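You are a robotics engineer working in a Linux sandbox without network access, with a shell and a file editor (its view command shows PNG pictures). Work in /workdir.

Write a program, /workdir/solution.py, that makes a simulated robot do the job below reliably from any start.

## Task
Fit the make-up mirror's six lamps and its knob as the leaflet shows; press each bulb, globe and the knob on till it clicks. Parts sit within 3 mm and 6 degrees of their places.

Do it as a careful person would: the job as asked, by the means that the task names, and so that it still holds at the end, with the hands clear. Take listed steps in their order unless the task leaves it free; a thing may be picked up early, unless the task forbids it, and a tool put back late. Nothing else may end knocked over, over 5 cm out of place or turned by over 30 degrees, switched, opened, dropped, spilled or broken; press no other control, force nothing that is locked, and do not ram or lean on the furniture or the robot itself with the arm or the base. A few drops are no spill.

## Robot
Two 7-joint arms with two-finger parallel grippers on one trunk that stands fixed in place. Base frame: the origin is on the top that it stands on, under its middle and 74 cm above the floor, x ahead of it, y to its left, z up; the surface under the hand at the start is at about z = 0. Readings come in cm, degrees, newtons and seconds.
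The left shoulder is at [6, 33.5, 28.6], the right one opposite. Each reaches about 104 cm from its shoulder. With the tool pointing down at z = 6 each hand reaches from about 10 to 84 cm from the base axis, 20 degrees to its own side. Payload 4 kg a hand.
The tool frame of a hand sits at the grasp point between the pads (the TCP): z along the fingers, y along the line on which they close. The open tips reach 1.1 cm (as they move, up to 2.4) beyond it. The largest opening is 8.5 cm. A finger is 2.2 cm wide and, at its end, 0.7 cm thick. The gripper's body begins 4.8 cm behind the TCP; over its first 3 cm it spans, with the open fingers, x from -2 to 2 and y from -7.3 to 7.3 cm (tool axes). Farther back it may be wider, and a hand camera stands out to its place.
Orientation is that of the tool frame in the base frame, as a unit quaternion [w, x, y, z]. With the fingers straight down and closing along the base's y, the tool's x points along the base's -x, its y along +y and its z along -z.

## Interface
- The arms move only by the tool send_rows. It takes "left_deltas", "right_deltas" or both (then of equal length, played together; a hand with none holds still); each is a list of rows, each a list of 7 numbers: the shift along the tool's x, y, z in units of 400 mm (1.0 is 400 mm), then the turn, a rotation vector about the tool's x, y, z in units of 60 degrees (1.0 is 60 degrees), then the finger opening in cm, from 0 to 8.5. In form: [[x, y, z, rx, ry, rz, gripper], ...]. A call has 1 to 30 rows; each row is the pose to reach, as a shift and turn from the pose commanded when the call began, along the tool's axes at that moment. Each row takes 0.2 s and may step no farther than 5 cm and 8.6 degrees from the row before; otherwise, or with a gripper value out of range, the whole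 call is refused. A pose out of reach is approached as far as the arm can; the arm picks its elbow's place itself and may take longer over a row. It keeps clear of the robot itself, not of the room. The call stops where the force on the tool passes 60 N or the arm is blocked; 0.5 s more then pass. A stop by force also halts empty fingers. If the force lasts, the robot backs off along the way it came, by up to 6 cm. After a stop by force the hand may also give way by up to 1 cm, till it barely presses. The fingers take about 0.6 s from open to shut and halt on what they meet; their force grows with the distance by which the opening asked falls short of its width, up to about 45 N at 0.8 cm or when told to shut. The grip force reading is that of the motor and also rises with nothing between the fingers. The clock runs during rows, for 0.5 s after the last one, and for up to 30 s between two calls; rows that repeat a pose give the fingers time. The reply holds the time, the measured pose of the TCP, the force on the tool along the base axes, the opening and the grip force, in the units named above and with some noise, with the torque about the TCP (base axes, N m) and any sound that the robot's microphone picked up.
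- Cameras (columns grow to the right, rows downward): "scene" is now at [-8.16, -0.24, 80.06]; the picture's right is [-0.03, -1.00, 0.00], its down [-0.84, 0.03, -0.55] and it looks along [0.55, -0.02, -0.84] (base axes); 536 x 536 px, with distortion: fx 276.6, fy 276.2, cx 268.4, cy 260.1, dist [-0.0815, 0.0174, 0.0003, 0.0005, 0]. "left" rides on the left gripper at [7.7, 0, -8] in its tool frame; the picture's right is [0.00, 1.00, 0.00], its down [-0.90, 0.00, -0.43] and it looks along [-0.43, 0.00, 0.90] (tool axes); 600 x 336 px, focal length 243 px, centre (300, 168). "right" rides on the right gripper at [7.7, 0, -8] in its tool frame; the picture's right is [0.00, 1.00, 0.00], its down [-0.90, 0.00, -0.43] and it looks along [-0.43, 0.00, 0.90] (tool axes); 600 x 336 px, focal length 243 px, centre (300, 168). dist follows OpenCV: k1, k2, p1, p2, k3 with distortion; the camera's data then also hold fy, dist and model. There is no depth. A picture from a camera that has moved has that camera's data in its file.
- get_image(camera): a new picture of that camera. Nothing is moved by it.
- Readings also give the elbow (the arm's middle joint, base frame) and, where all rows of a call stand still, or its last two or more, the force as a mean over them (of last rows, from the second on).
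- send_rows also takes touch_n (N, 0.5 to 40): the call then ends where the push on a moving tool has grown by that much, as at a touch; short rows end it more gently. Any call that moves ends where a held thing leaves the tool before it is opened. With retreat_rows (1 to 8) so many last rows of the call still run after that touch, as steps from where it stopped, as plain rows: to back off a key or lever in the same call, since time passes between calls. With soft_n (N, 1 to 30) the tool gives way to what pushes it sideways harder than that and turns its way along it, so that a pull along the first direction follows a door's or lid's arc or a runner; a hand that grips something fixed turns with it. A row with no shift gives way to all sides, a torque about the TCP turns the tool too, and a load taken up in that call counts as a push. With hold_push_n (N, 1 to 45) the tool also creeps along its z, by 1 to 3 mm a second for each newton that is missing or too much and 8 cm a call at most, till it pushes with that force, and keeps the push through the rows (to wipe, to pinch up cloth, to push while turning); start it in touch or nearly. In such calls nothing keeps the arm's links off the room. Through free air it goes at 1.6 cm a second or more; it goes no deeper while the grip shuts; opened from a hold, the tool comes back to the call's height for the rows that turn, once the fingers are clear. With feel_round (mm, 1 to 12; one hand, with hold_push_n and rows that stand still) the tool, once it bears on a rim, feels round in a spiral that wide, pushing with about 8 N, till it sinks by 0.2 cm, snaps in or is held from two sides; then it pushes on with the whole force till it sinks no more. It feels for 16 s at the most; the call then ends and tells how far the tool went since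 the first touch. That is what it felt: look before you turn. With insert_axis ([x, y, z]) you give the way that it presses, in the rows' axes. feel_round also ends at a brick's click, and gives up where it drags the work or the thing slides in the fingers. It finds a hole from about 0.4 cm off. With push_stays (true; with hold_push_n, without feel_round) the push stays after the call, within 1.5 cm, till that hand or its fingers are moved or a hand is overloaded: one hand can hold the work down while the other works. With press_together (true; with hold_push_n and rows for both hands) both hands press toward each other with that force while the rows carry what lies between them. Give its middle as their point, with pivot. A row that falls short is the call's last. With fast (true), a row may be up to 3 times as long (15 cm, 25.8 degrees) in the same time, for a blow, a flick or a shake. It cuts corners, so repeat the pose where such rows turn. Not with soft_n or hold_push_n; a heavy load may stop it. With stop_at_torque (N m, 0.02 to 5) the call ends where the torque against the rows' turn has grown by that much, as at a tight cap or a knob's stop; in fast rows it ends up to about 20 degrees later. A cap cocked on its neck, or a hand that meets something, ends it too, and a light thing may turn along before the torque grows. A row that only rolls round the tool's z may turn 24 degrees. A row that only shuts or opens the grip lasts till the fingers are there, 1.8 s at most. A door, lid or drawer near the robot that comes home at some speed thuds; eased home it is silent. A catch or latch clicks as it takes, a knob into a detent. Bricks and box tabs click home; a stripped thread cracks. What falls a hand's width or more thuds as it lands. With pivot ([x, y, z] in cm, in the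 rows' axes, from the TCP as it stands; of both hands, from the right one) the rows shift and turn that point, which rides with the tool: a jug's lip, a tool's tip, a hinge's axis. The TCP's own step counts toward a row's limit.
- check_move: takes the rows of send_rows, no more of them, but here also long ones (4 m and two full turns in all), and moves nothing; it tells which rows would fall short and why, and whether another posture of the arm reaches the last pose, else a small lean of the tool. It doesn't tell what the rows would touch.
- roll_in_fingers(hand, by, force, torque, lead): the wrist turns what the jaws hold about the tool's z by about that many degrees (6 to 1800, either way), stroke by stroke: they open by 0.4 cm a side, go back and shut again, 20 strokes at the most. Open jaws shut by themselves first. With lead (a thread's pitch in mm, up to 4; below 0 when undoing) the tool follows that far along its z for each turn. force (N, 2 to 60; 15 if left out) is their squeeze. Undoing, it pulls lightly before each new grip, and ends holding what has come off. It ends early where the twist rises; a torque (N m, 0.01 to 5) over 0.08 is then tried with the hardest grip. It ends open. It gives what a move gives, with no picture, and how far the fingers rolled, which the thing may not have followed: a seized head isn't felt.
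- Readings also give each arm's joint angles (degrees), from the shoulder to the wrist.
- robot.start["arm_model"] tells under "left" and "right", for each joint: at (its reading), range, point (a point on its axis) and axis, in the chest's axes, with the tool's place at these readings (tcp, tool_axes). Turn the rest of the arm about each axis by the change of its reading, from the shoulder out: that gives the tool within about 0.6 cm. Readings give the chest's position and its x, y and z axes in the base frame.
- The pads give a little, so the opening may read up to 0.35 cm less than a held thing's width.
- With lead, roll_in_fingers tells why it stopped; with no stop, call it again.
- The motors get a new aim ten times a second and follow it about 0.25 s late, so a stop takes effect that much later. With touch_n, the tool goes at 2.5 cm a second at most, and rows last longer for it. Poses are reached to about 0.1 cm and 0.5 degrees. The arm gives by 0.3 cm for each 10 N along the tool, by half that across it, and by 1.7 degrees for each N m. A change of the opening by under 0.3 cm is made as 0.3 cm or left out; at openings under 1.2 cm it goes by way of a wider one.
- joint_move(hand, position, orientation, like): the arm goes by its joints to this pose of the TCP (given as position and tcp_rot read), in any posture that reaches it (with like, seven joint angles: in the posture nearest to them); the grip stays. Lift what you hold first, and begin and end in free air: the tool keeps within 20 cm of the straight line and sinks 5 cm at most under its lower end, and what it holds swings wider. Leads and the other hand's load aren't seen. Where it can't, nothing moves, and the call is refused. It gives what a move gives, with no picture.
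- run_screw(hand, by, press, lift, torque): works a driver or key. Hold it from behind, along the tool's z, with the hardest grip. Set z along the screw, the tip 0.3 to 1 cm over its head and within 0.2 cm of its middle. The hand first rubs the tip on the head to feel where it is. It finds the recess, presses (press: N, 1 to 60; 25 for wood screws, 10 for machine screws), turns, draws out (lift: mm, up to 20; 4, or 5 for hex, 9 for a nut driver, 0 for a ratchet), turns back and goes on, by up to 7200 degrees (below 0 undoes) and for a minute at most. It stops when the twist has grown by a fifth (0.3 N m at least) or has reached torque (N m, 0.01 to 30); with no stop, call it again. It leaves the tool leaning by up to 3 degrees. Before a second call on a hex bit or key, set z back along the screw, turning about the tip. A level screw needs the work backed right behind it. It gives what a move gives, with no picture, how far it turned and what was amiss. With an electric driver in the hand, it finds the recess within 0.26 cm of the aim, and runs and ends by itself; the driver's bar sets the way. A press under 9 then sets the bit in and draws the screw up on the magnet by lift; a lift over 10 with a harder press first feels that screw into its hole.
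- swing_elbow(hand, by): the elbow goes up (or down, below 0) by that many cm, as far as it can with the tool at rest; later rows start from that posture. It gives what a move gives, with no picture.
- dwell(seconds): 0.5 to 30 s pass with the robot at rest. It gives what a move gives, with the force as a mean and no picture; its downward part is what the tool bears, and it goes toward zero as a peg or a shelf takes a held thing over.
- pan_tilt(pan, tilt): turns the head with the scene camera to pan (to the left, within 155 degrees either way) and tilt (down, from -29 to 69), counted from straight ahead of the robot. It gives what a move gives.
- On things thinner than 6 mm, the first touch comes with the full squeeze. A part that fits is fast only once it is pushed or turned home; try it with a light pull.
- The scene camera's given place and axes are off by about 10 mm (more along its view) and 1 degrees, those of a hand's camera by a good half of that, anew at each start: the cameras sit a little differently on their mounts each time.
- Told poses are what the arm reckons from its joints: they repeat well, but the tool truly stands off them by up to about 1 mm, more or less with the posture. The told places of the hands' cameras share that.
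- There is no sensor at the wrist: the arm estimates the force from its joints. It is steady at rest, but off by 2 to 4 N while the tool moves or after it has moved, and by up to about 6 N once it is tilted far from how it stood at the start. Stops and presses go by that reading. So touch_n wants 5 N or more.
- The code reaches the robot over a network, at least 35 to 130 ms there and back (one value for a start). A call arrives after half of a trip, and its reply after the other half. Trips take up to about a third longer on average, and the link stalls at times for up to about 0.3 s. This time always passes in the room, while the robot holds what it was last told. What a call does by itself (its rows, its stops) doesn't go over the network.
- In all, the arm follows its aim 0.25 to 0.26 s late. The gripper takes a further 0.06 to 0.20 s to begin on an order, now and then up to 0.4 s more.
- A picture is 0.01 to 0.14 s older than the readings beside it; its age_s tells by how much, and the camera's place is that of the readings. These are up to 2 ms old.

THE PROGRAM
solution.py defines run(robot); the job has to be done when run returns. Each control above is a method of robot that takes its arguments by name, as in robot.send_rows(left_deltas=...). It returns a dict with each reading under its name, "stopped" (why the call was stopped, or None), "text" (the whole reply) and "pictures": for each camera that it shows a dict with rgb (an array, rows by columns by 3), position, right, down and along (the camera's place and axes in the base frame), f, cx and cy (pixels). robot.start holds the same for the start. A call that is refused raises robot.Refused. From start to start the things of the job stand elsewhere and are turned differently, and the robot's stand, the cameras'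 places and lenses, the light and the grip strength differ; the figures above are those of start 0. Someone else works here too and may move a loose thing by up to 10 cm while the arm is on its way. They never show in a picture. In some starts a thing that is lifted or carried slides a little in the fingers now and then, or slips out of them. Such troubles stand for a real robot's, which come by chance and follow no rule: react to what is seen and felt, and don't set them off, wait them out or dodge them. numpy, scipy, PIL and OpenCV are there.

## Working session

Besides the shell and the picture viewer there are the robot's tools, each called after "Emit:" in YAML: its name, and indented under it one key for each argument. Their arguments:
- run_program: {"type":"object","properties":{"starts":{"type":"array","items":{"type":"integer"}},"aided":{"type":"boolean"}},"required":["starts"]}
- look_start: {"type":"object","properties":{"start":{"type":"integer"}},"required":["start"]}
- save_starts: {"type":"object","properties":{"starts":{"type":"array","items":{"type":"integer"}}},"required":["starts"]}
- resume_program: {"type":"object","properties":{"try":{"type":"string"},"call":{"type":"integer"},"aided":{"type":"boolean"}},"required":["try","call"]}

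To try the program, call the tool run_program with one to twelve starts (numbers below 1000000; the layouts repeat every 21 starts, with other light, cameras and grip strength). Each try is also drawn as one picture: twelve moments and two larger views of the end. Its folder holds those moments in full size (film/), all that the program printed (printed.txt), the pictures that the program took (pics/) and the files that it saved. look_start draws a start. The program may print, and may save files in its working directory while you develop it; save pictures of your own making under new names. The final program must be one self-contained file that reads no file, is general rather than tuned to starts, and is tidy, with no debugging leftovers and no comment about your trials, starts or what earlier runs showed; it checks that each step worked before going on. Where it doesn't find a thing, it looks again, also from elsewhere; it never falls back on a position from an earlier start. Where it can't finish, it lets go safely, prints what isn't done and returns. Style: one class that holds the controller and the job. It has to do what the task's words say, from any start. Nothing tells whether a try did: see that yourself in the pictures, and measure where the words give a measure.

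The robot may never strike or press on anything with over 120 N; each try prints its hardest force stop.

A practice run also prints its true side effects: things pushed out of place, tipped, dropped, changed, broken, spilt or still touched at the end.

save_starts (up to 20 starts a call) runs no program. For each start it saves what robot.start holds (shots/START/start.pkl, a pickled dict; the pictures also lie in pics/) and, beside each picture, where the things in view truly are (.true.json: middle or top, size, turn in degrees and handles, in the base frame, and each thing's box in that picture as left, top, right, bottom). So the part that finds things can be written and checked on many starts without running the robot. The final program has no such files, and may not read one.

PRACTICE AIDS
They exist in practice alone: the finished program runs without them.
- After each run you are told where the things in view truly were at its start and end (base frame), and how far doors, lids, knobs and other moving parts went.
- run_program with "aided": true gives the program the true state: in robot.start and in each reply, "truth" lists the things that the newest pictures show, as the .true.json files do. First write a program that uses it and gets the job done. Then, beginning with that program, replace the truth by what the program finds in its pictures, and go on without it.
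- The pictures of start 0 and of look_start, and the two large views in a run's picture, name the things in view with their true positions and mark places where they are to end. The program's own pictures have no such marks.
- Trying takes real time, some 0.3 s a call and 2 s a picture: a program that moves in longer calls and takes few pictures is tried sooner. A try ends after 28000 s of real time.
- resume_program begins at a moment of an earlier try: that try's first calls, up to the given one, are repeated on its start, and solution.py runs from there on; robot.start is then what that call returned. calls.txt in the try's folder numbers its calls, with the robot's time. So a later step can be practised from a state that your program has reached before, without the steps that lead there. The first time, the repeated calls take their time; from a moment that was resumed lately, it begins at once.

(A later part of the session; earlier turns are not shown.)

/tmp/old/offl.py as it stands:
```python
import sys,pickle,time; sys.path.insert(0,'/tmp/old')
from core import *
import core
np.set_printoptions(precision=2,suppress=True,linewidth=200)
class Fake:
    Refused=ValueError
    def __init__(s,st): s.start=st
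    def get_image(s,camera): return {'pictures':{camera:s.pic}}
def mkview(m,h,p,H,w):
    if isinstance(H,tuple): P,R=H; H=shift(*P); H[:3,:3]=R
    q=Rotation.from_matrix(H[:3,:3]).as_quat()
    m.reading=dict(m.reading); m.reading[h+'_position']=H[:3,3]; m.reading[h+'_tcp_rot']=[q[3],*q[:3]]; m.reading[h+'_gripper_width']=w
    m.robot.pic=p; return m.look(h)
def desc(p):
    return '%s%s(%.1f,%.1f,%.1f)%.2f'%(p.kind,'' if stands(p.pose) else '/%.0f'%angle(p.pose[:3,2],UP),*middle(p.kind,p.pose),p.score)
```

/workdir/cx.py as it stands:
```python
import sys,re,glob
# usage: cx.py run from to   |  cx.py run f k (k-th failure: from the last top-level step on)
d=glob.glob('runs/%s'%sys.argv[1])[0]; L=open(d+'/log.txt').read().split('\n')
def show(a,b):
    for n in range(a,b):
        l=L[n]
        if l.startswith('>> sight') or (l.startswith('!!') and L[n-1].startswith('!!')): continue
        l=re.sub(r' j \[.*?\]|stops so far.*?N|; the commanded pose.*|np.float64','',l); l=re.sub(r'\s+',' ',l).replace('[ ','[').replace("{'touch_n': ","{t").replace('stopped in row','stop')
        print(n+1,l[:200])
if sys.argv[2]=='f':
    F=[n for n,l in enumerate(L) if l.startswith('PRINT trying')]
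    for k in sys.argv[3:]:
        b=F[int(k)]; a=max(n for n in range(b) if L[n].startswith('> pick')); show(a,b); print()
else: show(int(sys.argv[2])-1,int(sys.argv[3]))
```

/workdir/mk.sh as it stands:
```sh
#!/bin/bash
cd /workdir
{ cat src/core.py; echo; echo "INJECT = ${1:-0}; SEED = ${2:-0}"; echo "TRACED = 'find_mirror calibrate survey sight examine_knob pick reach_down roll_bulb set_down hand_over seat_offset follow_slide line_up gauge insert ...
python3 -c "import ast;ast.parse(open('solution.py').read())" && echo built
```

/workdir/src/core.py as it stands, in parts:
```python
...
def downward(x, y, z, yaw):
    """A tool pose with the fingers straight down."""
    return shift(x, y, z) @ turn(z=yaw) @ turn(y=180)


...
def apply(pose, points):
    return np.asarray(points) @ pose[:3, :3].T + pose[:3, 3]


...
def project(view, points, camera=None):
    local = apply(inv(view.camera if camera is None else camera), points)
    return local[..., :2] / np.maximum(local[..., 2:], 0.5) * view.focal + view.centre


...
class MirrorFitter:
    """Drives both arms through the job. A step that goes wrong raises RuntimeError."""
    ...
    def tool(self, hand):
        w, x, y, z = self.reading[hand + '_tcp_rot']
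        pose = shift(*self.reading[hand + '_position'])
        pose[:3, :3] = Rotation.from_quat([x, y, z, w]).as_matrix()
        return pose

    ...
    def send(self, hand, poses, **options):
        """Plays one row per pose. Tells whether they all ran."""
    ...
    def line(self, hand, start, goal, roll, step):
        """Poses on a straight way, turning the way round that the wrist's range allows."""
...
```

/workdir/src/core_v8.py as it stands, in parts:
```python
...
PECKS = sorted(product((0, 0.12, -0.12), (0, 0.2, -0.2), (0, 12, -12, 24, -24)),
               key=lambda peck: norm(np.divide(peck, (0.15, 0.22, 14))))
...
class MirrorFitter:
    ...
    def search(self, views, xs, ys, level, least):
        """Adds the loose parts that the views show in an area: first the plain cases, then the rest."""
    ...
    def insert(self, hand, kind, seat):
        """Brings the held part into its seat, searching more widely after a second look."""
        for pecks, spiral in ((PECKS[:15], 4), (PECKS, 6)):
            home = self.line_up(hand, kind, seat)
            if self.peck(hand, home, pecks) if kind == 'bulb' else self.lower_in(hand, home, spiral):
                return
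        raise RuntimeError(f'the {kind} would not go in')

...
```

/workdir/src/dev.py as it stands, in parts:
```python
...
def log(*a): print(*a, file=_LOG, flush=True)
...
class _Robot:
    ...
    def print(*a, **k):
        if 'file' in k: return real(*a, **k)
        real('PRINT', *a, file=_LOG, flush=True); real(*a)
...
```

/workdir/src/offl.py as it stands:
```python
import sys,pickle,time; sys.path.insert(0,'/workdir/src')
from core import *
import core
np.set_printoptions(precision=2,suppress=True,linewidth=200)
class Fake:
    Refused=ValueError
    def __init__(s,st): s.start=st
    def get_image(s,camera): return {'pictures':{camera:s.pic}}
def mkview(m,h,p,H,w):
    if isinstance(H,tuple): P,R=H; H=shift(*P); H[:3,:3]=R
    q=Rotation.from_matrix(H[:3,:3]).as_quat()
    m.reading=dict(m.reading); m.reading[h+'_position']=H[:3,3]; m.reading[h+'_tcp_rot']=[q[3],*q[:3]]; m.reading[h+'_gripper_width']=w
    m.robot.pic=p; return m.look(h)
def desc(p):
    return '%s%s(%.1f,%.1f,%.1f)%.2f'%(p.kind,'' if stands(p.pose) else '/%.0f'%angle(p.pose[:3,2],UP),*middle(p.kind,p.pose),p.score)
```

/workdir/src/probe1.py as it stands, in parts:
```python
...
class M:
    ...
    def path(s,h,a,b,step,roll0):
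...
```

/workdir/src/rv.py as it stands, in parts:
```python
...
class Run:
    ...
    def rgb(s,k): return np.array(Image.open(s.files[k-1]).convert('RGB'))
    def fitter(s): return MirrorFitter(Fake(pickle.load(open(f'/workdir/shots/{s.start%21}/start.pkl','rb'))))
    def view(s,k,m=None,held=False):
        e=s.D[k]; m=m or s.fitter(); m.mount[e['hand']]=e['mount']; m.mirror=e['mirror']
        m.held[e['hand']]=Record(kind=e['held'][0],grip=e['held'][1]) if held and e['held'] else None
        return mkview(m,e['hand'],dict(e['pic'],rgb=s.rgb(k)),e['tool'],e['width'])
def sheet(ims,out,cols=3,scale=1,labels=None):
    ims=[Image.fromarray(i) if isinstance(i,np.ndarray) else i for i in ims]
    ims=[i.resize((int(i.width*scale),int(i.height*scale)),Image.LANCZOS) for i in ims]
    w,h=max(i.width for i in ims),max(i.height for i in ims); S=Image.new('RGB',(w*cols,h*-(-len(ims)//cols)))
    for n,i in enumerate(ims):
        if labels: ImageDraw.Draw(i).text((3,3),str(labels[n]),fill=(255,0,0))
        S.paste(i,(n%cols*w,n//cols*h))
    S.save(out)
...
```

```bash
cd /workdir && python3 cx.py 029_start139 f 0 | head -120
```

```text
431 > pick right bulb(44.2,-21.4,2.5)0.99 grasp([44.2 -21.39 4.87] open 3.0 tilt 0 cost 0.4)
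432  #259 417.5 r [44.15 -21.39 11.97] n14 err [-0.05 0. 0.07] [-0.1 -0.1 0.1] F [0 -1 -2] w 3.0 
434  [0. 1. 0. 0. 0. 0.]]
435  #260 pic 52 right
436  = moved [-0.07 0.02] turned 0.0 
437  #261 419.2 r [44.16 -21.39 11.94] n3 err [0.04 -0.02 0.04] [-0.2 0. -0.1] F [-1 -1 -2] w 3.0 
438 >> reach_down right bulb(44.1,-21.4,2.5)0.99 grasp([44.12 -21.37 4.87] open 3.0 tilt 0 cost 0.0)
439  #262 421.6 r [44.08 -21.36 7.65] n9 err [-0.04 0.01 -0.02] [-0.2 0. -0.1] F [-2 -2 1] w 3.0 {t7} 
440 >>> sight right bulb(44.1,-21.4,2.5)0.99
441  #263 pic 53 right
442  = moved [-0.02 0.05] turned 0.0 
443  #264 422.5 r [44.09 -21.36 7.69] n1 err [-0.01 -0.03 0.02] [-0.2 0. -0.1] F [-2 -2 1] w 3.0 
444  #265 424.9 r [44.03 -21.28 4.84] n9 err [-0.07 0.05 -0.03] [-0.2 0. -0.1] F [0 -3 -1] w 3.0 {t7} 
445 >>> sight right bulb(44.1,-21.3,2.5)0.99
446  #266 pic 54 right
447  = moved [-0. 0.01] turned 0.0 
448  #267 426.4 r [44.05 -21.3 4.87] n2 err [-0.05 0.03 0. ] [-0.2 0. -0.1] F [0 -3 0] w 1.57 
449  #268 427.8 r [44.07 -21.32 13.91] n3 err [-0.03 0.01 0.04] [-0.2 0. -0.2] F [0 -1 -4] w 1.57 
450  = pick True
451 > fit right bulb 3
452 >> insert right bulb 3
453 >>> line_up right bulb 3
454  #269 431.2 r [43.02 -9.75 13.89] n14 err [-0.05 -0.04 0.02] [0. 0.1 0.3] F [0 -4 -3] w 1.57 
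455 >>>> seat_offset right bulb 3
456  #270 pic 55 right HELD bulb tool x [1. 0.01 -0. ] 
457 >>>>> follow_slide right 
458  = seat_offset [0.05 -0.04 -0. ]
459  = line_up [47.09 -9.74 4.3 ]
460 >>> gauge right [47.09 -9.74 4.3 ]
461  #271 432.3 r [47.75 -9.76 13.89] n2 err [0.03 -0.02 0.02] [0.1 0.1 -0.1] F [-3 -1 -1] w 1.57 
462  #272 434.5 r [47.7 -9.78 10.03] n8 err [-0.02 -0.04 -0.04] [0.1 -0. -0.1] F [-2 0 1] w 1.57 {t7} 
463  #273 436.5 r [47.74 -9.77 9.48] n10 err [0.02 -0.03 0.91] [0.1 -0. -0.1] F [-1 0 2] w 1.57 {t7} stop 7 (right hand): TOUCH
464  #274 437.3 r [47.67 -9.68 10.64] n1 err [-0.05 0.06 -0.04] [0.1 -0. -0.1] F [0 -1 -3] w 1.57 
465  #275 438.5 r [47.1 -9.77 9.96] n3 err [-0.02 -0.03 0.03] [0.1 -0.2 -0.1] F [-2 -2 0] w 1.57 
466  #276 440.5 r [47.14 -9.73 9.51] n11 err [0.02 0.01 1.18] [0.1 -0. -0.1] F [0 -2 0] w 1.57 {t7} stop 7 (right hand): TOUCH
467  #277 441.7 r [47.13 -9.88 9.91] n3 err [0.01 -0.02 -0.02] [0.1 -0. -0.1] F [-3 -2 -1] w 1.57 
468  #278 443.6 r [47.14 -9.83 9.5 ] n11 err [0.02 0.03 1.17] [0.1 -0. -0.1] F [-1 -4 1] w 1.57 {t7} stop 7 (right hand): TOUCH
469  #279 444.8 r [47.06 -9.62 9.93] n3 err [-0.06 0. 0. ] [0.1 -0. -0.1] F [-2 -4 1] w 1.57 
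470  #280 446.8 r [47.12 -9.64 9.5 ] n11 err [0. -0.02 1.17] [0.1 -0. -0.1] F [-1 0 1] w 1.57 {t7} stop 7 (right hand): TOUCH
471  #281 448.2 r [47.13 -9.76 9.89] n4 err [0.01 -0.02 -0.04] [0. -0. -0.] F [-2 -1 -1] w 1.57 
472  #282 450.1 r [47.13 -9.78 9.53] n11 err [0.01 -0.04 1.2 ] [0. -0. -0.] F [-2 -1 1] w 1.57 {t7} stop 7 (right hand): TOUCH
473  #283 451.7 r [47.17 -9.69 9.89] n5 err [0.05 0.06 -0.04] [-0.2 0.2 0.3] F [-1 1 0] w 1.57 
474  #284 453.4 r [47.15 -9.67 9.37] n11 err [0.03 0.08 1.04] [-0.2 0.2 0.2] F [-2 -2 1] w 1.57 {t7} stop 6 (right hand): TOUCH
475  #285 455.1 r [47.15 -9.69 9.37] n7 err [0.03 0.06 1.04] [-0.2 0.2 0.3] F [-2 -1 -1] w 1.57 {t12} stop 6 (right hand): TOUCH
476  #286 456.5 r [47.37 -9.81 9.94] n4 err [0.05 -0.07 0.01] [0.3 -0.2 -0.2] F [-2 -2 -1] w 1.57 
477  #287 458.4 r [47.36 -9.71 9.51] n11 err [0.04 0.03 1.18] [0.1 -0. -0.2] F [-3 -1 -1] w 1.57 {t7} stop 6 (right hand): TOUCH
478  #288 459.6 r [46.89 -9.67 9.92] n3 err [-0.03 0.07 -0.01] [0.1 -0.2 -0.2] F [1 -2 -1] w 1.57 
479  #289 461.4 r [46.94 -9.77 9.51] n11 err [0.02 -0.03 1.18] [0.1 -0. -0.2] F [-3 -3 1] w 1.57 {t7} stop 6 (right hand): TOUCH
480  #290 462.8 r [47.11 -9.86 9.9 ] n4 err [-0.01 -0. -0.03] [-0.2 0.3 0.1] F [-2 -1 -1] w 1.57 
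481  #291 464.9 r [47.18 -9.83 9.5 ] n11 err [0.06 0.03 1.17] [-0.1 0.2 0.1] F [0 -4 0] w 1.57 {t7} stop 7 (right hand): TOUCH
482  #292 466.6 r [47.14 -9.82 9.91] n6 err [0.02 0.05 -0.02] [-0. -0.3 0.1] F [-3 -1 -1] w 1.57 
483  #293 468.9 r [47.12 -9.79 9.34] n11 err [-0. 0.08 1.01] [-0. -0.3 0.1] F [-1 -2 0] w 1.57 {t7} stop 8 (right hand): TOUCH
484  #294 470.6 r [47.17 -9.81 9.34] n7 err [0.05 0.06 1.01] [0. 0.2 0.1] F [-1 -1 -1] w 1.57 {t12} stop 6 (right hand): TOUCH
485  #295 472.2 r [47.17 -9.69 9.89] n5 err [0.05 -0.07 -0.04] [0.1 0.3 -0.1] F [0 -1 -2] w 1.57 
486  #296 473.9 r [47.16 -9.58 9.51] n11 err [0.04 0.04 1.18] [0.1 0.3 0.1] F [-1 -1 0] w 1.57 {t7} stop 6 (right hand): TOUCH
487  #297 475.5 r [47.05 -9.59 9.89] n5 err [-0.07 0.04 -0.04] [-0. -0.2 0.1] F [-1 -2 -2] w 1.57 
488  #298 477.4 r [47.14 -9.69 9.33] n11 err [0.02 -0.06 1. ] [-0.1 -0.1 0.2] F [-1 -3 1] w 1.57 {t7} stop 7 (right hand): TOUCH
489  #299 479.1 r [47.13 -9.69 9.33] n7 err [0.01 -0.06 1. ] [-0. -0.2 0.2] F [0 -1 1] w 1.57 {t12} stop 5 (right hand): TOUCH
490  #300 480.5 r [47.35 -9.87 9.91] n4 err [0.03 -0.01 -0.02] [-0.2 0.2 0. ] F [-2 -1 -1] w 1.57 
491  #301 482.6 r [47.41 -9.87 9.51] n11 err [0.09 -0.01 1.18] [-0.2 0.2 -0.1] F [-1 -2 -1] w 1.57 {t7} stop 7 (right hand): TOUCH
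492  #302 483.8 r [46.94 -9.83 9.91] n3 err [0.02 0.03 -0.02] [-0.2 0.2 0. ] F [0 -2 -1] w 1.57 
493  #303 485.7 r [46.91 -9.86 9.52] n11 err [-0.01 0. 1.19] [-0.2 0.3 -0.1] F [-1 -1 0] w 1.57 {t7} stop 7 (right hand): TOUCH
494  #304 486.8 r [47.36 -9.67 9.92] n3 err [0.04 -0.05 -0.01] [0.3 0.2 -0.1] F [-1 -2 -2] w 1.57 
495  #305 488.6 r [47.32 -9.68 9.52] n11 err [0. -0.06 1.19] [0.3 0.2 0. ] F [-2 -1 -1] w 1.57 {t7} stop 6 (right hand): TOUCH
496  #306 489.9 r [46.91 -9.6 9.98] n3 err [-0.01 0.02 0.05] [0. -0.2 0. ] F [-2 0 -1] w 1.57 
497  #307 491.8 r [46.91 -9.64 9.5 ] n11 err [-0.01 -0.02 1.17] [0.1 -0. -0.1] F [-2 -2 -1] w 1.57 {t7} stop 6 (right hand): TOUCH
498 >>> line_up right bulb 3
499  #308 493.2 r [43.09 -9.77 13.96] n4 err [0.02 -0.06 0.08] [0.1 -0.2 -0.1] F [-2 -2 -1] w 1.57 
500 >>>> seat_offset right bulb 3
501  #309 pic 56 right HELD bulb tool x [1. 0. 0.] 
502 >>>>> follow_slide right 
503  = seat_offset [0.06 -0.04 -0. ]
504  = line_up [47.1 -9.74 4.3 ]
505 >>> gauge right [47.1 -9.74 4.3 ]
506  #310 494.4 r [47.73 -9.75 13.78] n2 err [-0. -0.01 -0.1 ] [0.1 0.2 -0.1] F [-2 -1 -1] w 1.57 
507  #311 496.6 r [47.69 -9.73 10.04] n8 err [-0.04 0.01 -0.04] [0.1 -0. -0.1] F [-2 0 0] w 1.57 {t7} 
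508  #312 498.8 r [47.72 -9.7 9.49] n10 err [-0.01 0.04 0.91] [0.1 -0. -0.1] F [-1 -2 2] w 1.57 {t7} stop 8 (right hand): TOUCH
509  #313 499.6 r [47.66 -9.72 10.65] n1 err [-0.07 0.02 -0.04] [0.1 -0. -0.1] F [0 -1 -2] w 1.57 
510  #314 500.8 r [47.1 -9.72 9.96] n3 err [-0.03 0.02 0.02] [0.1 -0. -0.1] F [-2 0 1] w 1.57 
511  #315 502.7 r [47.14 -9.7 9.48] n11 err [0.01 0.04 1.14] [0.1 -0. -0.1] F [-3 0 1] w 1.57 {t7} stop 7 (right hand): TOUCH
512  #316 503.9 r [47.19 -9.8 9.88] n3 err [0.06 0.06 -0.06] [0.1 -0. -0.1] F [-1 -1 -2] w 1.57 
513  #317 505.9 r [47.14 -9.84 9.46] n11 err [0.01 0.02 1.12] [0.1 -0. -0.1] F [-2 -2 -1] w 1.57 {t7} stop 7 (right hand): TOUCH
514  #318 507.0 r [47.09 -9.62 9.95] n3 err [-0.04 0. 0.01] [0.1 -0. -0.1] F [-3 -2 -3] w 1.57 
515  #319 508.8 r [47.13 -9.61 9.47] n11 err [-0. 0.01 1.13] [0.1 -0. -0.1] F [-1 -4 0] w 1.57 {t7} stop 6 (right hand): TOUCH
516  #320 510.2 r [47.16 -9.72 9.92] n4 err [0.03 0.02 -0.02] [-0.4 -0.1 0.1] F [-1 -3 -1] w 1.57 
517  #321 512.3 r [47.17 -9.74 9.48] n11 err [0.04 -0. 1.14] [-0.4 -0.1 -0. ] F [0 -3 0] w 1.57 {t7} stop 8 (right hand): TOUCH
518  #322 514.1 r [47.14 -9.71 9.9 ] n6 err [0.01 0.04 -0.04] [0.2 -0.1 -0. ] F [-1 -3 -1] w 1.57 
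519  #323 516.3 r [47.14 -9.77 9.3 ] n11 err [0.01 -0.02 0.96] [0.2 -0.1 0.1] F [-2 -1 0] w 1.57 {t7} stop 8 (right hand): TOUCH
520  #324 518.1 r [47.15 -9.75 9.3 ] n7 err [0.02 -0. 0.96] [0.1 0.1 -0. ] F [-2 0 -1] w 1.57 {t12} stop 6 (right hand): TOUCH
521  #325 519.5 r [47.32 -9.79 9.95] n4 err [-0.01 -0.05 0.01] [-0.1 -0. 0.2] F [-1 -2 -1] w 1.57 
522  #326 521.4 r [47.35 -9.75 9.49] n11 err [0.02 -0.01 1.15] [-0.1 -0. 0. ] F [-2 -1 0] w 1.57 {t7} stop 7 (right hand): TOUCH
523  #327 522.5 r [46.9 -9.73 9.98] n3 err [-0.03 0.01 0.04] [-0.1 -0. 0. ] F [0 1 -1] w 1.57 
524  #328 524.5 r [46.92 -9.74 9.48] n11 err [-0.01 0. 1.14] [-0.1 0.1 0. ] F [0 0 1] w 1.57 {t7} stop 7 (right hand): TOUCH
525  #329 525.8 r [47.21 -9.82 9.92] n4 err [0.08 0.04 -0.02] [-0.2 0.3 -0.1] F [-3 -2 0] w 1.57 
526  #330 528.0 r [47.12 -9.81 9.49] n11 err [-0.01 0.05 1.15] [-0.2 0.3 -0.1] F [-1 -2 0] w 1.57 {t7} stop 8 (right hand): TOUCH
527  #331 529.6 r [47.12 -9.89 9.98] n5 err [-0.01 -0.02 0.04] [0.1 -0.1 -0. ] F [-2 0 -2] w 1.57 
528  #332 531.6 r [47.15 -9.81 9.33] n11 err [0.02 0.06 0.99] [0.1 0.1 0.1] F [-1 -2 1] w 1.57 {t7} stop 7 (right hand): TOUCH
529  #333 533.6 r [47.14 -9.82 9.34] n7 err [0.01 0.05 1. ] [0.1 0.1 0.1] F [0 -1 1] w 1.57 {t12} stop 7 (right hand): TOUCH
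530  #334 535.3 r [47.12 -9.62 9.94] n6 err [-0.01 -0. 0. ] [-0.1 -0.1 -0.1] F [0 0 -2] w 1.57 
531  #335 537.1 r [47.09 -9.61 9.48] n11 err [-0.04 0.01 1.14] [-0.1 0.1 -0.1] F [-2 0 0] w 1.57 {t7} stop 6 (right hand): TOUCH
532  #336 538.8 r [47.12 -9.62 9.96] n5 err [-0.01 0.01 0.02] [0.1 0.1 0.1] F [-2 0 1] w 1.57 
533  #337 540.9 r [47.14 -9.72 9.31] n11 err [0.01 -0.09 0.97] [-0. 0.1 0.1] F [0 -1 1] w 1.57 {t7} stop 8 (right hand): TOUCH
534  #338 542.6 r [47.14 -9.72 9.31] n7 err [0.01 -0.09 0.97] [0. 0.2 0.2] F [-1 -1 1] w 1.57 {t12} stop 6 (right hand): TOUCH
535  #339 544.0 r [47.37 -9.87 9.94] n4 err [0.04 -0.01 0. ] [0. 0.1 -0.1] F [-2 -1 0] w 1.57 
536  #340 546.0 r [47.33 -9.89 9.48] n11 err [-0. -0.03 1.14] [0. 0.1 -0.1] F [-2 1 0] w 1.57 {t7} stop 7 (right hand): TOUCH
537  #341 547.2 r [46.95 -9.86 9.95] n3 err [0.02 0. 0.01] [0. 0.1 -0.1] F [-1 -1 -1] w 1.57 
538  #342 549.2 r [46.9 -9.88 9.49] n11 err [-0.03 -0.02 1.15] [0. 0.1 -0.1] F [-2 -1 0] w 1.57 {t7} stop 7 (right hand): TOUCH
539  #343 550.4 r [47.25 -9.61 9.9 ] n3 err [-0.08 0.01 -0.04] [0. 0.1 -0.1] F [-2 -3 -2] w 1.57 
540  #344 552.3 r [47.31 -9.62 9.51] n11 err [-0.02 0. 1.17] [0. 0.1 -0.1] F [-2 0 0] w 1.57 {t7} stop 7 (right hand): TOUCH
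541  #345 553.4 r [46.91 -9.71 9.88] n3 err [-0.02 -0.09 -0.06] [0. 0.1 -0.1] F [0 -2 1] w 1.57 
542  #346 555.4 r [46.92 -9.64 9.47] n11 err [-0.01 -0.02 1.13] [0. 0.1 -0.1] F [-1 -2 1] w 1.57 {t7} stop 7 (right hand): TOUCH
543  #347 556.8 r [47.35 -9.81 9.9 ] n4 err [0.02 -0.07 -0.04] [-0.1 -0.1 -0. ] F [-2 -2 -2] w 1.57 
544  #348 558.6 r [47.4 -9.73 9.47] n11 err [0.07 0.01 1.13] [-0.1 -0.1 -0. ] F [-3 0 1] w 1.57 {t7} stop 6 (right hand): TOUCH
545  #349 560.2 r [47.31 -9.74 9.93] n5 err [-0.02 0.01 -0.01] [0.1 -0.1 0.3] F [-1 -1 -1] w 1.57 
546  #350 562.1 r [47.32 -9.73 9.49] n11 err [-0.01 0.02 1.15] [0.1 0.1 0.3] F [-2 0 0] w 1.57 {t7} stop 7 (right hand): TOUCH
547  #351 563.7 r [47.02 -9.78 9.97] n5 err [0.09 -0.04 0.03] [0. -0. -0.] F [0 -1 0] w 1.57 
548  #352 565.6 r [46.97 -9.77 9.48] n11 err [0.04 -0.03 1.14] [0. -0. -0.] F [-2 -1 2] w 1.57 {t7} stop 7 (right hand): TOUCH
549  #353 567.2 r [46.93 -9.75 9.93] n5 err [-0. 0. -0.01] [-0.2 0.2 -0. ] F [0 -2 0] w 1.57 
550  #354 569.1 r [46.97 -9.74 9.48] n11 err [0.04 0.01 1.14] [-0.2 0.2 0.1] F [-2 -1 1] w 1.57 {t7} stop 7 (right hand): TOUCH
551  #355 571.0 r [47.34 -9.84 9.99] n6 err [0.01 0.02 0.05] [0.1 0.1 0.2] F [0 -2 -2] w 1.57 Exception ignored on flushing sys.stdout:
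BrokenPipeError: [Errno 32] Broken pipe
```

```bash
cd /workdir && sed -i 's/core_v7/core_v8/' /tmp/p2.py && python3 /tmp/p2.py 029 | cut -c1-400
```

```text
137 r ho fail first [0.04 0.  ] last [-0.12  0.15]
137 r st (1, (0.12, 0, -12)) first [-0.01  0.01] last [0.01 0.04]
137 l ho (2, (-0.12, 0, 12)) first [ 0.03 -0.04] last [0.08 0.  ]
139 r ho (1, (0, -0.2, 0)) first [0.14 0.06] last [-0.06  0.03]
139 r st fail first [ 0.14 -0.03] last [-0.1   0.07]
139 r ho (1, (0, -0.2, 0)) first [0.14 0.05] last [-0.14  0.02]
139 r ho fail first [ 0.18 -0.02] last [-0.05  0.14]
141 l st (2, (0, -0.2, -12)) first [-0.03  0.02] last [-0.02  0.  ]
141 r ho (1, (0.12, 0, 0)) first [-0.05  0.06] last [-0.05 -0.05]
141 r ho (1, (0.12, 0, 12)) first [0.05 0.05] last [-0.06 -0.04]
141 r ho fail first [0.08 0.01] last [-0.19  0.14]
143 r ho (1, (0.12, 0, 0)) first [-0.07  0.11] last [-0.13  0.02]
144 r st (1, (0, 0, -12)) first [0.04 0.  ] last [0.05 0.02]
144 r st (2, (0, 0, -12)) first [-0.04  0.  ] last [-0.06  0.01]
144 r ho (2, (0, 0, -12)) first [-0.03 -0.05] last [ 0.04 -0.02]
144 r ho (2, (0.12, 0, -24)) first [ 0.03 -0.07] last [ 0.12 -0.11]
{0: Counter({(1, (0, 0, 0)): 32, (1, (0.12, 0, -12)): 1, 'fail': 1, (2, (0, -0.2, -12)): 1, (1, (0, 0, -12)): 1, (2, (0, 0, -12)): 1}), 1: Counter({(1, (0, 0, 0)): 28, 'fail': 3, (1, (0, -0.2, 0)): 2, (1, (0.12, 0, 0)): 2, (2, (-0.12, 0, 12)): 1, (1, (0.12, 0, 12)): 1, (2, (0, 0, -12)): 1, (2, (0.12, 0, -24)): 1})}
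0 32 x [-0.1  -0.07  0.04  0.47  0.5 ] y [-0.11 -0.03  0.    0.05  0.06]
1 28 x [-0.06 -0.04  0.04  0.1   0.11] y [-0.03 -0.02  0.02  0.05  0.07]
```

```bash
cd /workdir && cat > /tmp/p3.py <<'E'
import sys,re,glob,os; sys.path.insert(0,'src')
import numpy as np
from core_v8 import PECKS
for d in sys.argv[1:]:
    d='runs/'+d
    L=open(d+'/log.txt').read().split('\n'); ho=False; ins=False
    print(d,[l for l in L if 'mount' in l][-1])
    for n,l in enumerate(L):
        if l.startswith('> hand_over'): ho=True
        if l.startswith('> pick'): ho=False
        if l.startswith('>> insert') and 'bulb' in l: ins=True; rnd=0; print(' ',l,'ho' if ho else 'st',end=' ')
        if ins and 'HELD' in l: print('pic',l.split()[2],end=' ')
        if ins and l.startswith('>>> gauge'): rnd+=1; cnt=-2; print('\n    ',end='')
        if ins and "'touch_n': 7" in l:
            cnt+=1; p=np.array(re.search(r'\[\s*(\S+)\s+(\S+)\s+(\S+?)\s*\]',l).groups(),float)
            if cnt==0: z0=p[2]; print('z0',z0,end=' ')
            if cnt>0 and z0-p[2]>0.07: print(cnt,PECKS[cnt-1],'%.2f'%(z0-p[2]),end='; ')
        if ins and (l.startswith('>> touch_top') or l.startswith('!! insert')):
            ins=False; print('FAIL' if '!!' in l else 'ok')
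E
python3 /tmp/p3.py 029_start139 029_start137 029_start141 029_start144 029_start143
```

```text
runs/029_start139    mount [ 0.2  -0.65  0.07] [ 0.49  0.64 -0.11] mirror [47.01  3.99] 0.14
  >> insert right bulb 2 ho pic 47 
    z0 9.51 7 (0, -0.2, 0) 0.80; ok
  >> insert right bulb 5 st pic 51 
    z0 9.4 1 (0, 0, 0) 0.77; ok
  >> insert right bulb 3 st pic 55 
    z0 9.48 5 (0, 0, -12) 0.11; 9 (0.12, 0, -12) 0.14; 11 (-0.12, 0, -12) 0.15; pic 56 
    z0 9.49 5 (0, 0, -12) 0.19; 9 (0.12, 0, -12) 0.16; 11 (-0.12, 0, -12) 0.18; 25 (-0.12, 0.2, -12) 0.09; 29 (0, 0, -24) 0.17; 31 (0.12, 0, -24) 0.18; 33 (-0.12, 0, -24) 0.17; FAIL
  >> insert right bulb 1 st pic 68 
    z0 9.49 1 (0, 0, 0) 0.77; ok
  >> insert left bulb 4 ho pic 72 
    z0 9.26 1 (0, 0, 0) 0.75; ok
  >> insert right bulb 0 ho pic 76 
    z0 9.41 7 (0, -0.2, 0) 0.78; ok
  >> insert right bulb 3 ho pic 87 
    z0 9.54 pic 88 
    z0 9.52 9 (0.12, 0, -12) 0.15; 11 (-0.12, 0, -12) 0.16; 16 (0, 0.2, 12) 0.07; 18 (0, -0.2, 12) 0.09; 19 (0, -0.2, -12) 0.22; 23 (0.12, -0.2, -12) 0.22; 24 (-0.12, 0.2, 12) 0.07; 25 (-0.12, 0.2, -12) 0.08; 26 (-0.12, -0.2, 12) 0.07; 27 (-0.12, -0.2, -12) 0.23; 28 (0, 0, 24) 0.07; 29 (0, 0, -24) 0.10; 30 (0.12, 0, 24) 0.09; 31 (0.12, 0, -24) 0.20; 32 (-0.12, 0, 24) 0.08; 33 (-0.12, 0, -24) 0.19; 35 (0, 0.2, -24) 0.08; 36 (0, -0.2, 24) 0.10; 37 (0, -0.2, -24) 0.08; 39 (0.12, 0.2, -24) 0.07; 40 (0.12, -0.2, 24) 0.08; 41 (0.12, -0.2, -24) 0.09; 43 (-0.12, 0.2, -24) 0.09; 44 (-0.12, -0.2, 24) 0.09; 45 (-0.12, -0.2, -24) 0.10; FAIL
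  >> insert left bulb 3 ho pic 129 
    z0 9.45 1 (0, 0, 0) 0.77; ok
runs/029_start137    mount [ 0.54 -0.09 -0.27] [-0.01 -0.6   0.46] mirror [46.95  4.  ] -0.15
  >> insert right bulb 2 ho pic 68 
    z0 9.42 5 (0, 0, -12) 0.14; 9 (0.12, 0, -12) 0.14; 11 (-0.12, 0, -12) 0.13; pic 69 
    z0 9.39 5 (0, 0, -12) 0.16; 9 (0.12, 0, -12) 0.15; 11 (-0.12, 0, -12) 0.16; 17 (0, 0.2, -12) 0.17; 21 (0.12, 0.2, -12) 0.16; 25 (-0.12, 0.2, -12) 0.11; 29 (0, 0, -24) 0.21; 31 (0.12, 0, -24) 0.22; 33 (-0.12, 0, -24) 0.20; 35 (0, 0.2, -24) 0.17; 39 (0.12, 0.2, -24) 0.22; 40 (0.12, -0.2, 24) 0.07; 44 (-0.12, -0.2, 24) 0.07; FAIL
  >> insert right bulb 5 st pic 81 
    z0 9.46 1 (0, 0, 0) 0.76; ok
  >> insert right bulb 3 st pic 85 
    z0 9.46 1 (0, 0, 0) 0.81; ok
  >> insert right bulb 1 st pic 89 
    z0 9.51 2 (0.12, 0, 0) 0.07; 3 (-0.12, 0, 0) 0.07; 5 (0, 0, -12) 0.23; 9 (0.12, 0, -12) 0.21; ok
  >> insert left bulb 4 ho pic 93 
    z0 9.49 4 (0, 0, 12) 0.14; 8 (0.12, 0, 12) 0.21; 10 (-0.12, 0, 12) 0.19; pic 94 
    z0 9.47 4 (0, 0, 12) 0.19; 8 (0.12, 0, 12) 0.21; 10 (-0.12, 0, 12) 0.81; ok
  >> insert right bulb 2 ho pic 109 
    z0 9.39 1 (0, 0, 0) 0.78; ok
  >> insert right bulb 0 ho pic 120 
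    z0 9.5 1 (0, 0, 0) 0.78; ok
runs/029_start141    mount [ 0.06  0.09 -0.8 ] [ 0.54  0.44 -0.38] mirror [46.99  4.04] 0.45
  >> insert right bulb 5 st pic 47 
    z0 9.46 1 (0, 0, 0) 0.80; ok
  >> insert right bulb 1 st pic 51 
    z0 9.45 1 (0, 0, 0) 0.78; ok
  >> insert left bulb 4 st pic 55 
    z0 9.52 5 (0, 0, -12) 0.15; 9 (0.12, 0, -12) 0.19; 11 (-0.12, 0, -12) 0.18; 13 (0.12, -0.2, 0) 0.07; 14 (-0.12, 0.2, 0) 0.07; pic 56 
    z0 9.47 5 (0, 0, -12) 0.15; 9 (0.12, 0, -12) 0.18; 11 (-0.12, 0, -12) 0.21; 19 (0, -0.2, -12) 0.23; ok
  >> insert right bulb 2 ho pic 60 
    z0 9.58 1 (0, 0, 0) 0.15; 2 (0.12, 0, 0) 0.80; ok
  >> insert right bulb 0 ho pic 64 
    z0 9.58 4 (0, 0, 12) 0.21; 8 (0.12, 0, 12) 0.79; ok
  >> insert right bulb 3 ho pic 75 
    z0 9.52 8 (0.12, 0, 12) 0.15; pic 76 
    z0 9.52 4 (0, 0, 12) 0.19; 8 (0.12, 0, 12) 0.18; 10 (-0.12, 0, 12) 0.20; 18 (0, -0.2, 12) 0.19; 22 (0.12, -0.2, 12) 0.23; 25 (-0.12, 0.2, -12) 0.07; 26 (-0.12, -0.2, 12) 0.21; 27 (-0.12, -0.2, -12) 0.07; 28 (0, 0, 24) 0.21; 30 (0.12, 0, 24) 0.10; 36 (0, -0.2, 24) 0.07; FAIL
  >> insert left bulb 3 ho pic 88 
    z0 9.57 1 (0, 0, 0) 0.79; ok
runs/029_start144    mount [ 0.12  0.2  -0.89] [-0.34  0.05 -0.55] mirror [47.   -6.03] 0.01
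  >> insert right bulb 5 st pic 47 
    z0 9.45 1 (0, 0, 0) 0.12; 2 (0.12, 0, 0) 0.11; 3 (-0.12, 0, 0) 0.11; 5 (0, 0, -12) 0.79; ok
  >> insert right bulb 3 st pic 51 
    z0 9.46 1 (0, 0, 0) 0.75; ok
  >> insert right bulb 1 st pic 55 
    z0 9.49 5 (0, 0, -12) 0.16; 9 (0.12, 0, -12) 0.22; 11 (-0.12, 0, -12) 0.19; pic 56 
    z0 9.45 5 (0, 0, -12) 0.77; ok
  >> insert right bulb 4 ho pic 60 
    z0 9.66 3 (-0.12, 0, 0) 0.07; 5 (0, 0, -12) 0.19; 9 (0.12, 0, -12) 0.23; 11 (-0.12, 0, -12) 0.22; pic 61 
    z0 9.61 5 (0, 0, -12) 0.76; ok
  >> insert right bulb 0 ho pic 65 
    z0 9.38 1 (0, 0, 0) 0.78; ok
  >> insert right bulb 2 ho pic 76 
    z0 9.59 5 (0, 0, -12) 0.10; 11 (-0.12, 0, -12) 0.15; pic 77 
    z0 9.54 9 (0.12, 0, -12) 0.11; 11 (-0.12, 0, -12) 0.14; 17 (0, 0.2, -12) 0.14; 21 (0.12, 0.2, -12) 0.17; 29 (0, 0, -24) 0.23; 31 (0.12, 0, -24) 0.22; ok
runs/029_start143    mount [-0.61  0.38 -1.32] [-0.04  0.71 -0.4 ] mirror [47.12 -5.88] 0.56
  >> insert right bulb 5 st pic 47 
    z0 9.47 1 (0, 0, 0) 0.77; ok
  >> insert right bulb 3 st pic 51 
    z0 9.48 1 (0, 0, 0) 0.77; ok
  >> insert right bulb 1 st pic 55 
    z0 9.43 1 (0, 0, 0) 0.76; ok
  >> insert right bulb 0 ho pic 59 
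    z0 9.29 1 (0, 0, 0) 0.75; ok
  >> insert right bulb 4 ho pic 63 
    z0 9.35 1 (0, 0, 0) 0.14; 2 (0.12, 0, 0) 0.23; ok
  >> insert right bulb 2 ho pic 74 
    z0 9.35 1 (0, 0, 0) 0.75; ok
```

```bash
cd /workdir && cat /tmp/k11.py; ls runs/029_start139 runs/029_start139/pics | head -30; cat src/rv.py
```

```text
import sys,re; sys.path.insert(0,'/workdir/src')
from rv import *
ims=[];lab=[]
for name,ks in (('028_start128',None),('028_start134',None),('024_start109',[74,75])):
    r=Run(name); m=r.fitter()
    for k in ks or [k for k,e in r.D.items() if e['held'] and e['held'][0]=='bulb' and e['hand']=='right']:
        e=r.D[k]; v=r.view(k,m); pose=e['tool']@e['held'][1]
        ims.append(overlay(v,STANDING['bulb'],pose,3,(33,45),project(v,apply(pose,[0,0,2])))); lab.append('%s:%d w%.2f'%(name[-3:],k,e['width']))
sheet(ims,'/workdir/v/s.png',7,1,lab)
runs/029_start139:
calls.txt
data.pkl
film
film.png
log.txt
pics
printed.txt
solution.py

runs/029_start139/pics:
000_left.json
000_left.png
000_right.json
000_right.png
000_scene.json
000_scene.png
007_right.json
007_right.png
009_right.json
009_right.png
012_right.json
012_right.png
014_right.json
014_right.png
017_right.json
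017_right.png
019_right.json
019_right.png
025_left.json
import sys,glob,os; sys.path.insert(0,'/workdir/src'); sys.path.insert(0,'/workdir')
from offl import *
from PIL import Image, ImageDraw
class Run:
    def __init__(s,d):
        if not os.path.isdir(d): d='/workdir/runs/'+d
        s.d=d; s.start=int(d.split('start')[-1])
        s.files=[f for f in sorted(glob.glob(d+'/pics/*.png'),key=lambda f:int(os.path.basename(f).split('_')[0])) if not os.path.basename(f).startswith('000')]
        s.D={e['k']:e for e in pickle.load(open(d+'/data.pkl','rb'))} if os.path.exists(d+'/data.pkl') else {}
    def rgb(s,k): return np.array(Image.open(s.files[k-1]).convert('RGB'))
    def fitter(s): return MirrorFitter(Fake(pickle.load(open(f'/workdir/shots/{s.start%21}/start.pkl','rb'))))
    def view(s,k,m=None,held=False):
        e=s.D[k]; m=m or s.fitter(); m.mount[e['hand']]=e['mount']; m.mirror=e['mirror']
        m.held[e['hand']]=Record(kind=e['held'][0],grip=e['held'][1]) if held and e['held'] else None
        return mkview(m,e['hand'],dict(e['pic'],rgb=s.rgb(k)),e['tool'],e['width'])
def sheet(ims,out,cols=3,scale=1,labels=None):
    ims=[Image.fromarray(i) if isinstance(i,np.ndarray) else i for i in ims]
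    ims=[i.resize((int(i.width*scale),int(i.height*scale)),Image.LANCZOS) for i in ims]
    w,h=max(i.width for i in ims),max(i.height for i in ims); S=Image.new('RGB',(w*cols,h*-(-len(ims)//cols)))
    for n,i in enumerate(ims):
        if labels: ImageDraw.Draw(i).text((3,3),str(labels[n]),fill=(255,0,0))
        S.paste(i,(n%cols*w,n//cols*h))
    S.save(out)
def overlay(view,shape,pose,zoom=4,half=(70,60),centre=None,img=None):
    c=project(view,apply(pose,np.concatenate([p[3] for p in shape])).mean(0)) if centre is None else centre
    x0=int(np.clip(c[0]-half[0],0,600-2*half[0])); y0=int(np.clip(c[1]-half[1],0,336-2*half[1]))
    src=view.rgb if img is None else img
    im=(src*(0.6+0.4*view.free[...,None])).astype(np.uint8)[y0:y0+2*half[1],x0:x0+2*half[0]]
    im=np.ascontiguousarray(cv2.resize(im,None,fx=zoom,fy=zoom,interpolation=cv2.INTER_CUBIC))
    for v,col,pts,nrm,sc in outlines([view],shape,pose):
        for p in (project(v,pts)-[x0,y0]+.5)*zoom: cv2.circle(im,(int(p[0]),int(p[1])),1,(255,0,0),-1)
    return im
if __name__=='__main__':
    r=Run(sys.argv[1]); ks=list(map(int,sys.argv[2:])); sheet([r.rgb(k) for k in ks],'/workdir/v/s.png',min(len(ks),2 if len(ks)<=4 else 3),1,ks)
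```

```bash
cd /workdir && cat > /tmp/k12.py <<'E'
import sys,re; sys.path.insert(0,'/workdir/src')
from rv import *
ims=[];lab=[]
for name,ks in (('029_start139',[51,55,56,68,87,88]),('029_start144',[47,51,55,56,60,76])):
    r=Run(name); m=r.fitter()
    for k in ks:
        e=r.D[k]; v=r.view(k,m); pose=e['tool']@e['held'][1]
        c=project(v,apply(pose,[0,0,0.8])); x0,y0=int(c[0])-35,int(c[1])-45
        ims.append(cv2.resize(r.rgb(k)[y0:y0+80,x0:x0+70],None,fx=4,fy=4,interpolation=cv2.INTER_CUBIC)); lab.append('%s:%d w%.2f'%(name[-3:],k,e['width']))
sheet(ims,'/workdir/v/s.png',6,1,lab)
E
python3 /tmp/k12.py
```

```text
(no output)
```

View /workdir/v/s.png

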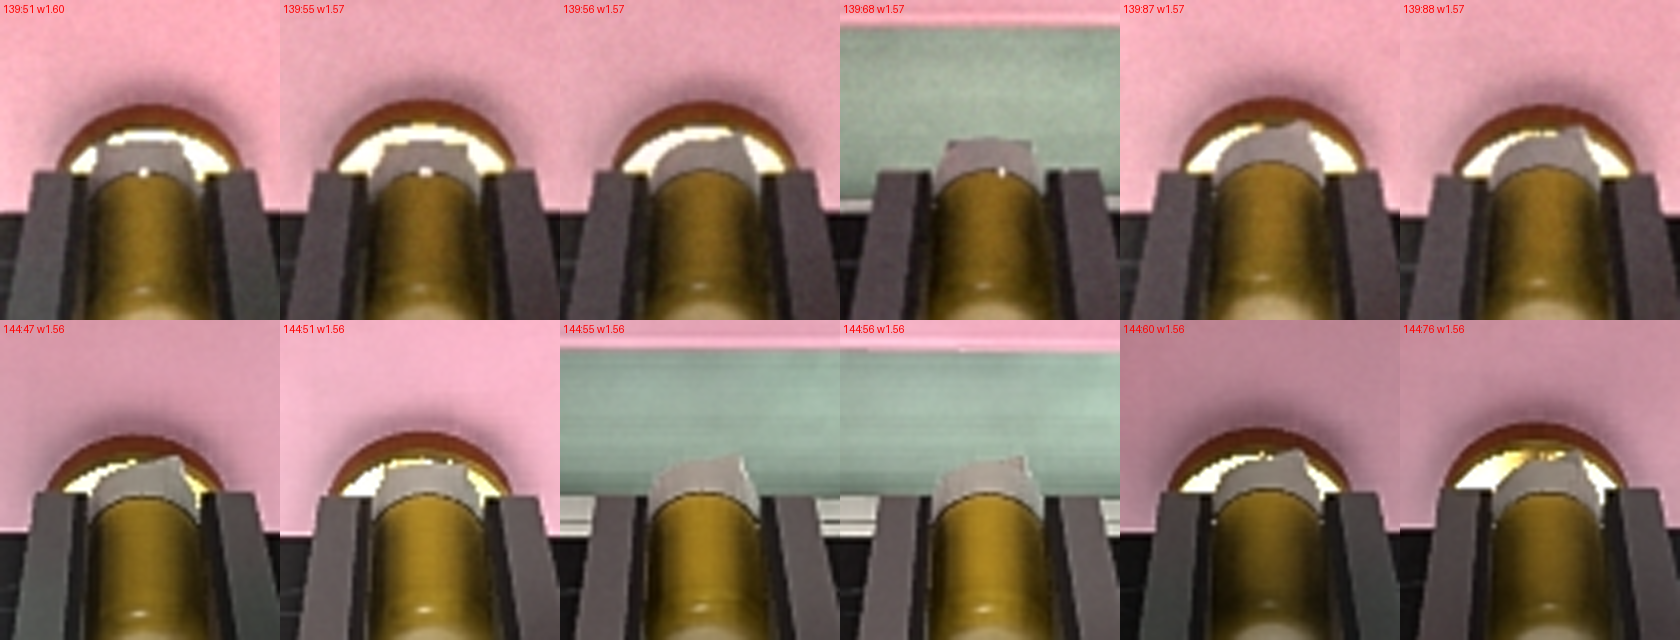

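```bash
cd /workdir && python3 cx.py 029_start139 405 430; head -3 runs/029_start139/calls.txt; sed -n 245,256p runs/029_start139/calls.txt | cut -c1-200; cat mk_knob.sh
```

```text
405  #240 pic 51 right HELD bulb tool x [1. 0. -0.] 
406 >>>>> follow_slide right 
407  = seat_offset [0.08 -0.08 -0. ]
408  = line_up [56.13 -9.76 4.3 ]
409 >>> gauge right [56.13 -9.76 4.3 ]
410  #241 390.7 r [55.51 -9.78 13.78] n1 err [-0.01 -0. -0.06] [-0.2 0.2 0. ] F [-2 0 0] w 1.6 
411  #242 392.9 r [55.51 -9.79 9.96] n8 err [-0.01 -0.01 -0.08] [-0.2 0.1 0. ] F [-1 -3 -1] w 1.6 {t7} 
412  #243 395.1 r [55.51 -9.75 9.4 ] n10 err [-0.01 0.03 0.86] [-0.2 0.1 0. ] F [-2 -2 1] w 1.6 {t7} stop 8 (right hand): TOUCH
413  #244 395.8 r [55.48 -9.8 10.56] n1 err [-0.04 -0.02 -0.04] [-0.2 0.1 0. ] F [-1 -1 -2] w 1.6 
414  #245 397.0 r [56.14 -9.72 9.78] n3 err [0.02 0.05 -0.07] [0.1 -0.1 0. ] F [-2 -2 0] w 1.6 
415  #246 400.1 r [56.07 -9.81 8.63] n11 err [-0.05 -0.04 0.38] [0.2 -0.3 0. ] F [-1 0 2] w 1.6 {t7} stop 11 (right hand): TOUCH
416  #247 401.5 r [56.07 -9.81 8.62] n2 err [-0.05 -0.04 -0.01] [0.2 -0.3 0. ] F [-1 0 1] w 2.91 
417 >> touch_top right bulb [56.11 -9.78 4.43] 0
418  #248 402.6 r [56.16 -9.76 12.43] n3 err [0.05 0.02 0.05] [0.1 -0.1 0. ] F [-3 -3 -2] w 2.91 
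419  #249 404.0 r [56.16 -9.77 12.41] n2 err [0.03 0. 0.02] [0.1 -0.1 0. ] F [-3 -3 -2] w 0.0 
420  #250 405.2 r [56.13 -9.78 11.09] n3 err [0.02 -0. -0.09] [0.1 -0.1 0. ] F [-2 -1 0] w 0.0 {t6} 
421  #251 406.9 r [56.12 -9.79 10.72] n9 err [0.01 -0.01 0.84] [0.1 -0.1 0. ] F [-2 -4 1] w 0.0 {t5} stop 5 (right hand): TOUCH
422  = touch_top 0.14
423 >> press right 47
424  #252 407.8 r [56.12 -9.78 10.71] n2 err [0.1 0.04 0.44] [0.2 -0.3 0. ] F [-2 -3 7] w 0.0 
425  #253 408.8 r [56.12 -9.79 10.7 ] n2 err [0.19 0.08 0.88] [0.3 -0.5 0.1] F [-3 -3 14] w 0.0 
426  #254 409.8 r [56.12 -9.78 10.69] n2 err [0.29 0.13 1.32] [0.5 -0.6 0.1] F [-4 -4 20] w 0.0 
427  #255 410.8 r [56.14 -9.75 10.68] n2 err [0.41 0.21 1.76] [0.6 -0.9 0.1] F [-4 -5 24] w 0.0 
428  #256 411.8 r [56.06 -9.83 10.57] n2 err [0.46 0.22 2.1 ] [0.6 -1.1 0.1] F [-4 -5 31] w 0.0 heard: snap
429  #257 412.8 r [56.16 -9.77 12.7 ] n2 err [0.04 0.02 -0.02] [0. -0. 0.] F [-2 -1 0] w 0.0 
430  #258 413.6 r [56.15 -9.76 12.69] n1 err [0.02 0.02 -0.02] [0. -0. 0.] F [-2 -1 0] w 0.0 
1 3.6 s send_rows
2 7.8 s joint_move
3 11.9 s send_rows
245 397.0 s send_rows
246 400.1 s send_rows
247 401.5 s send_rows
248 402.6 s send_rows
249 404.0 s send_rows
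250 405.2 s send_rows
251 406.9 s send_rows
252 407.8 s send_rows
253 408.8 s send_rows
254 409.8 s send_rows
255 410.8 s send_rows
256 411.8 s send_rows
./mk.sh $1 $2 && cat >> solution.py <<'EOF'
_sb = shows_bore
_first = [True]
def shows_bore(view, pose):
    if _first[0]:
        _first[0] = False; return True
    return _sb(view, pose)
_fa = MirrorFitter.fit_all
MirrorFitter.fit_all = lambda self, kind: _fa(self, kind) if kind == 'knob' else None
_ek = MirrorFitter.examine_knob
_n = [0]
def _examine(self, hand, knob):
    _ek(self, hand, knob)
    log('   top was', self.knob_top)
MirrorFitter.examine_knob = _examine
EOF
```

```bash
cd /workdir && { cat src/core.py; cat <<'E'

def run(robot):
    m = MirrorFitter(robot); h = 'right'; m.opening[h] = 0.66
    yaw = np.degrees(np.arctan2(-m.aim[h][0, 1], m.aim[h][1, 1]))
    z0 = 9.40
    def at(x, y, t, z): return downward(56.10 + x, -9.78 + y, z, yaw + t)
    def peck(x, y, t):
        for _ in range(1):
            a = m.aim[h]; up = a.copy(); up[2, 3] = z0 + 0.45
            poses = [up, up] + m.line(h, up, at(x, y, t, z0 + 0.45), 0, 4)[0] if False else None
        n = 4; a = m.aim[h]; t0 = peck.t; up = a.copy(); up[2, 3] = z0 + 0.45
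        m.send(h, [up, up] + [at(x, y, t0 + (t - t0) * k / n, z0 + 0.45) for k in range(1, n + 1)]); peck.t = t
        m.send(h, [at(x, y, t, z0 + 0.45 - 0.15 * k) for k in range(1, 9)], touch_n=7)
        return z0 - m.tool(h)[2, 3]
    peck.t = 0
    def truth():
        r = robot.get_image(camera=h)
        L = [t for t in r.get('truth') or [] if 'bulb' in t['name']]
        if L:
            t = min(L, key=lambda t: norm(np.array(t['centre']) - m.tool(h)[:3, 3])); print('truth', t['centre'], t.get('yaw'), t.get('tilt'), 'twist', peck.t, m.tool(h)[:3, 3])
    print('yaw', yaw); truth()
    for x, ts in ((0, range(0, 33, 3)), (0, range(0, -33, -3)), (0.1, range(-24, 25, 6)), (-0.1, range(24, -25, -6))):
        print('across', x, ' '.join('%d:%.2f' % (t, peck(x, 0, t)) for t in ts)); truth()
    for t in (0, 9, -9):
        print('twist', t, 'across', ' '.join('%.2f:%.2f' % (x, peck(x, 0, t)) for x in np.arange(-0.3, 0.31, 0.05))); truth()
    print('twist 0 along', ' '.join('%.2f:%.2f' % (y, peck(0, y, 0)) for y in np.arange(-0.35, 0.36, 0.05))); truth()
E
} > solution.py
```

```text
(no output)
```

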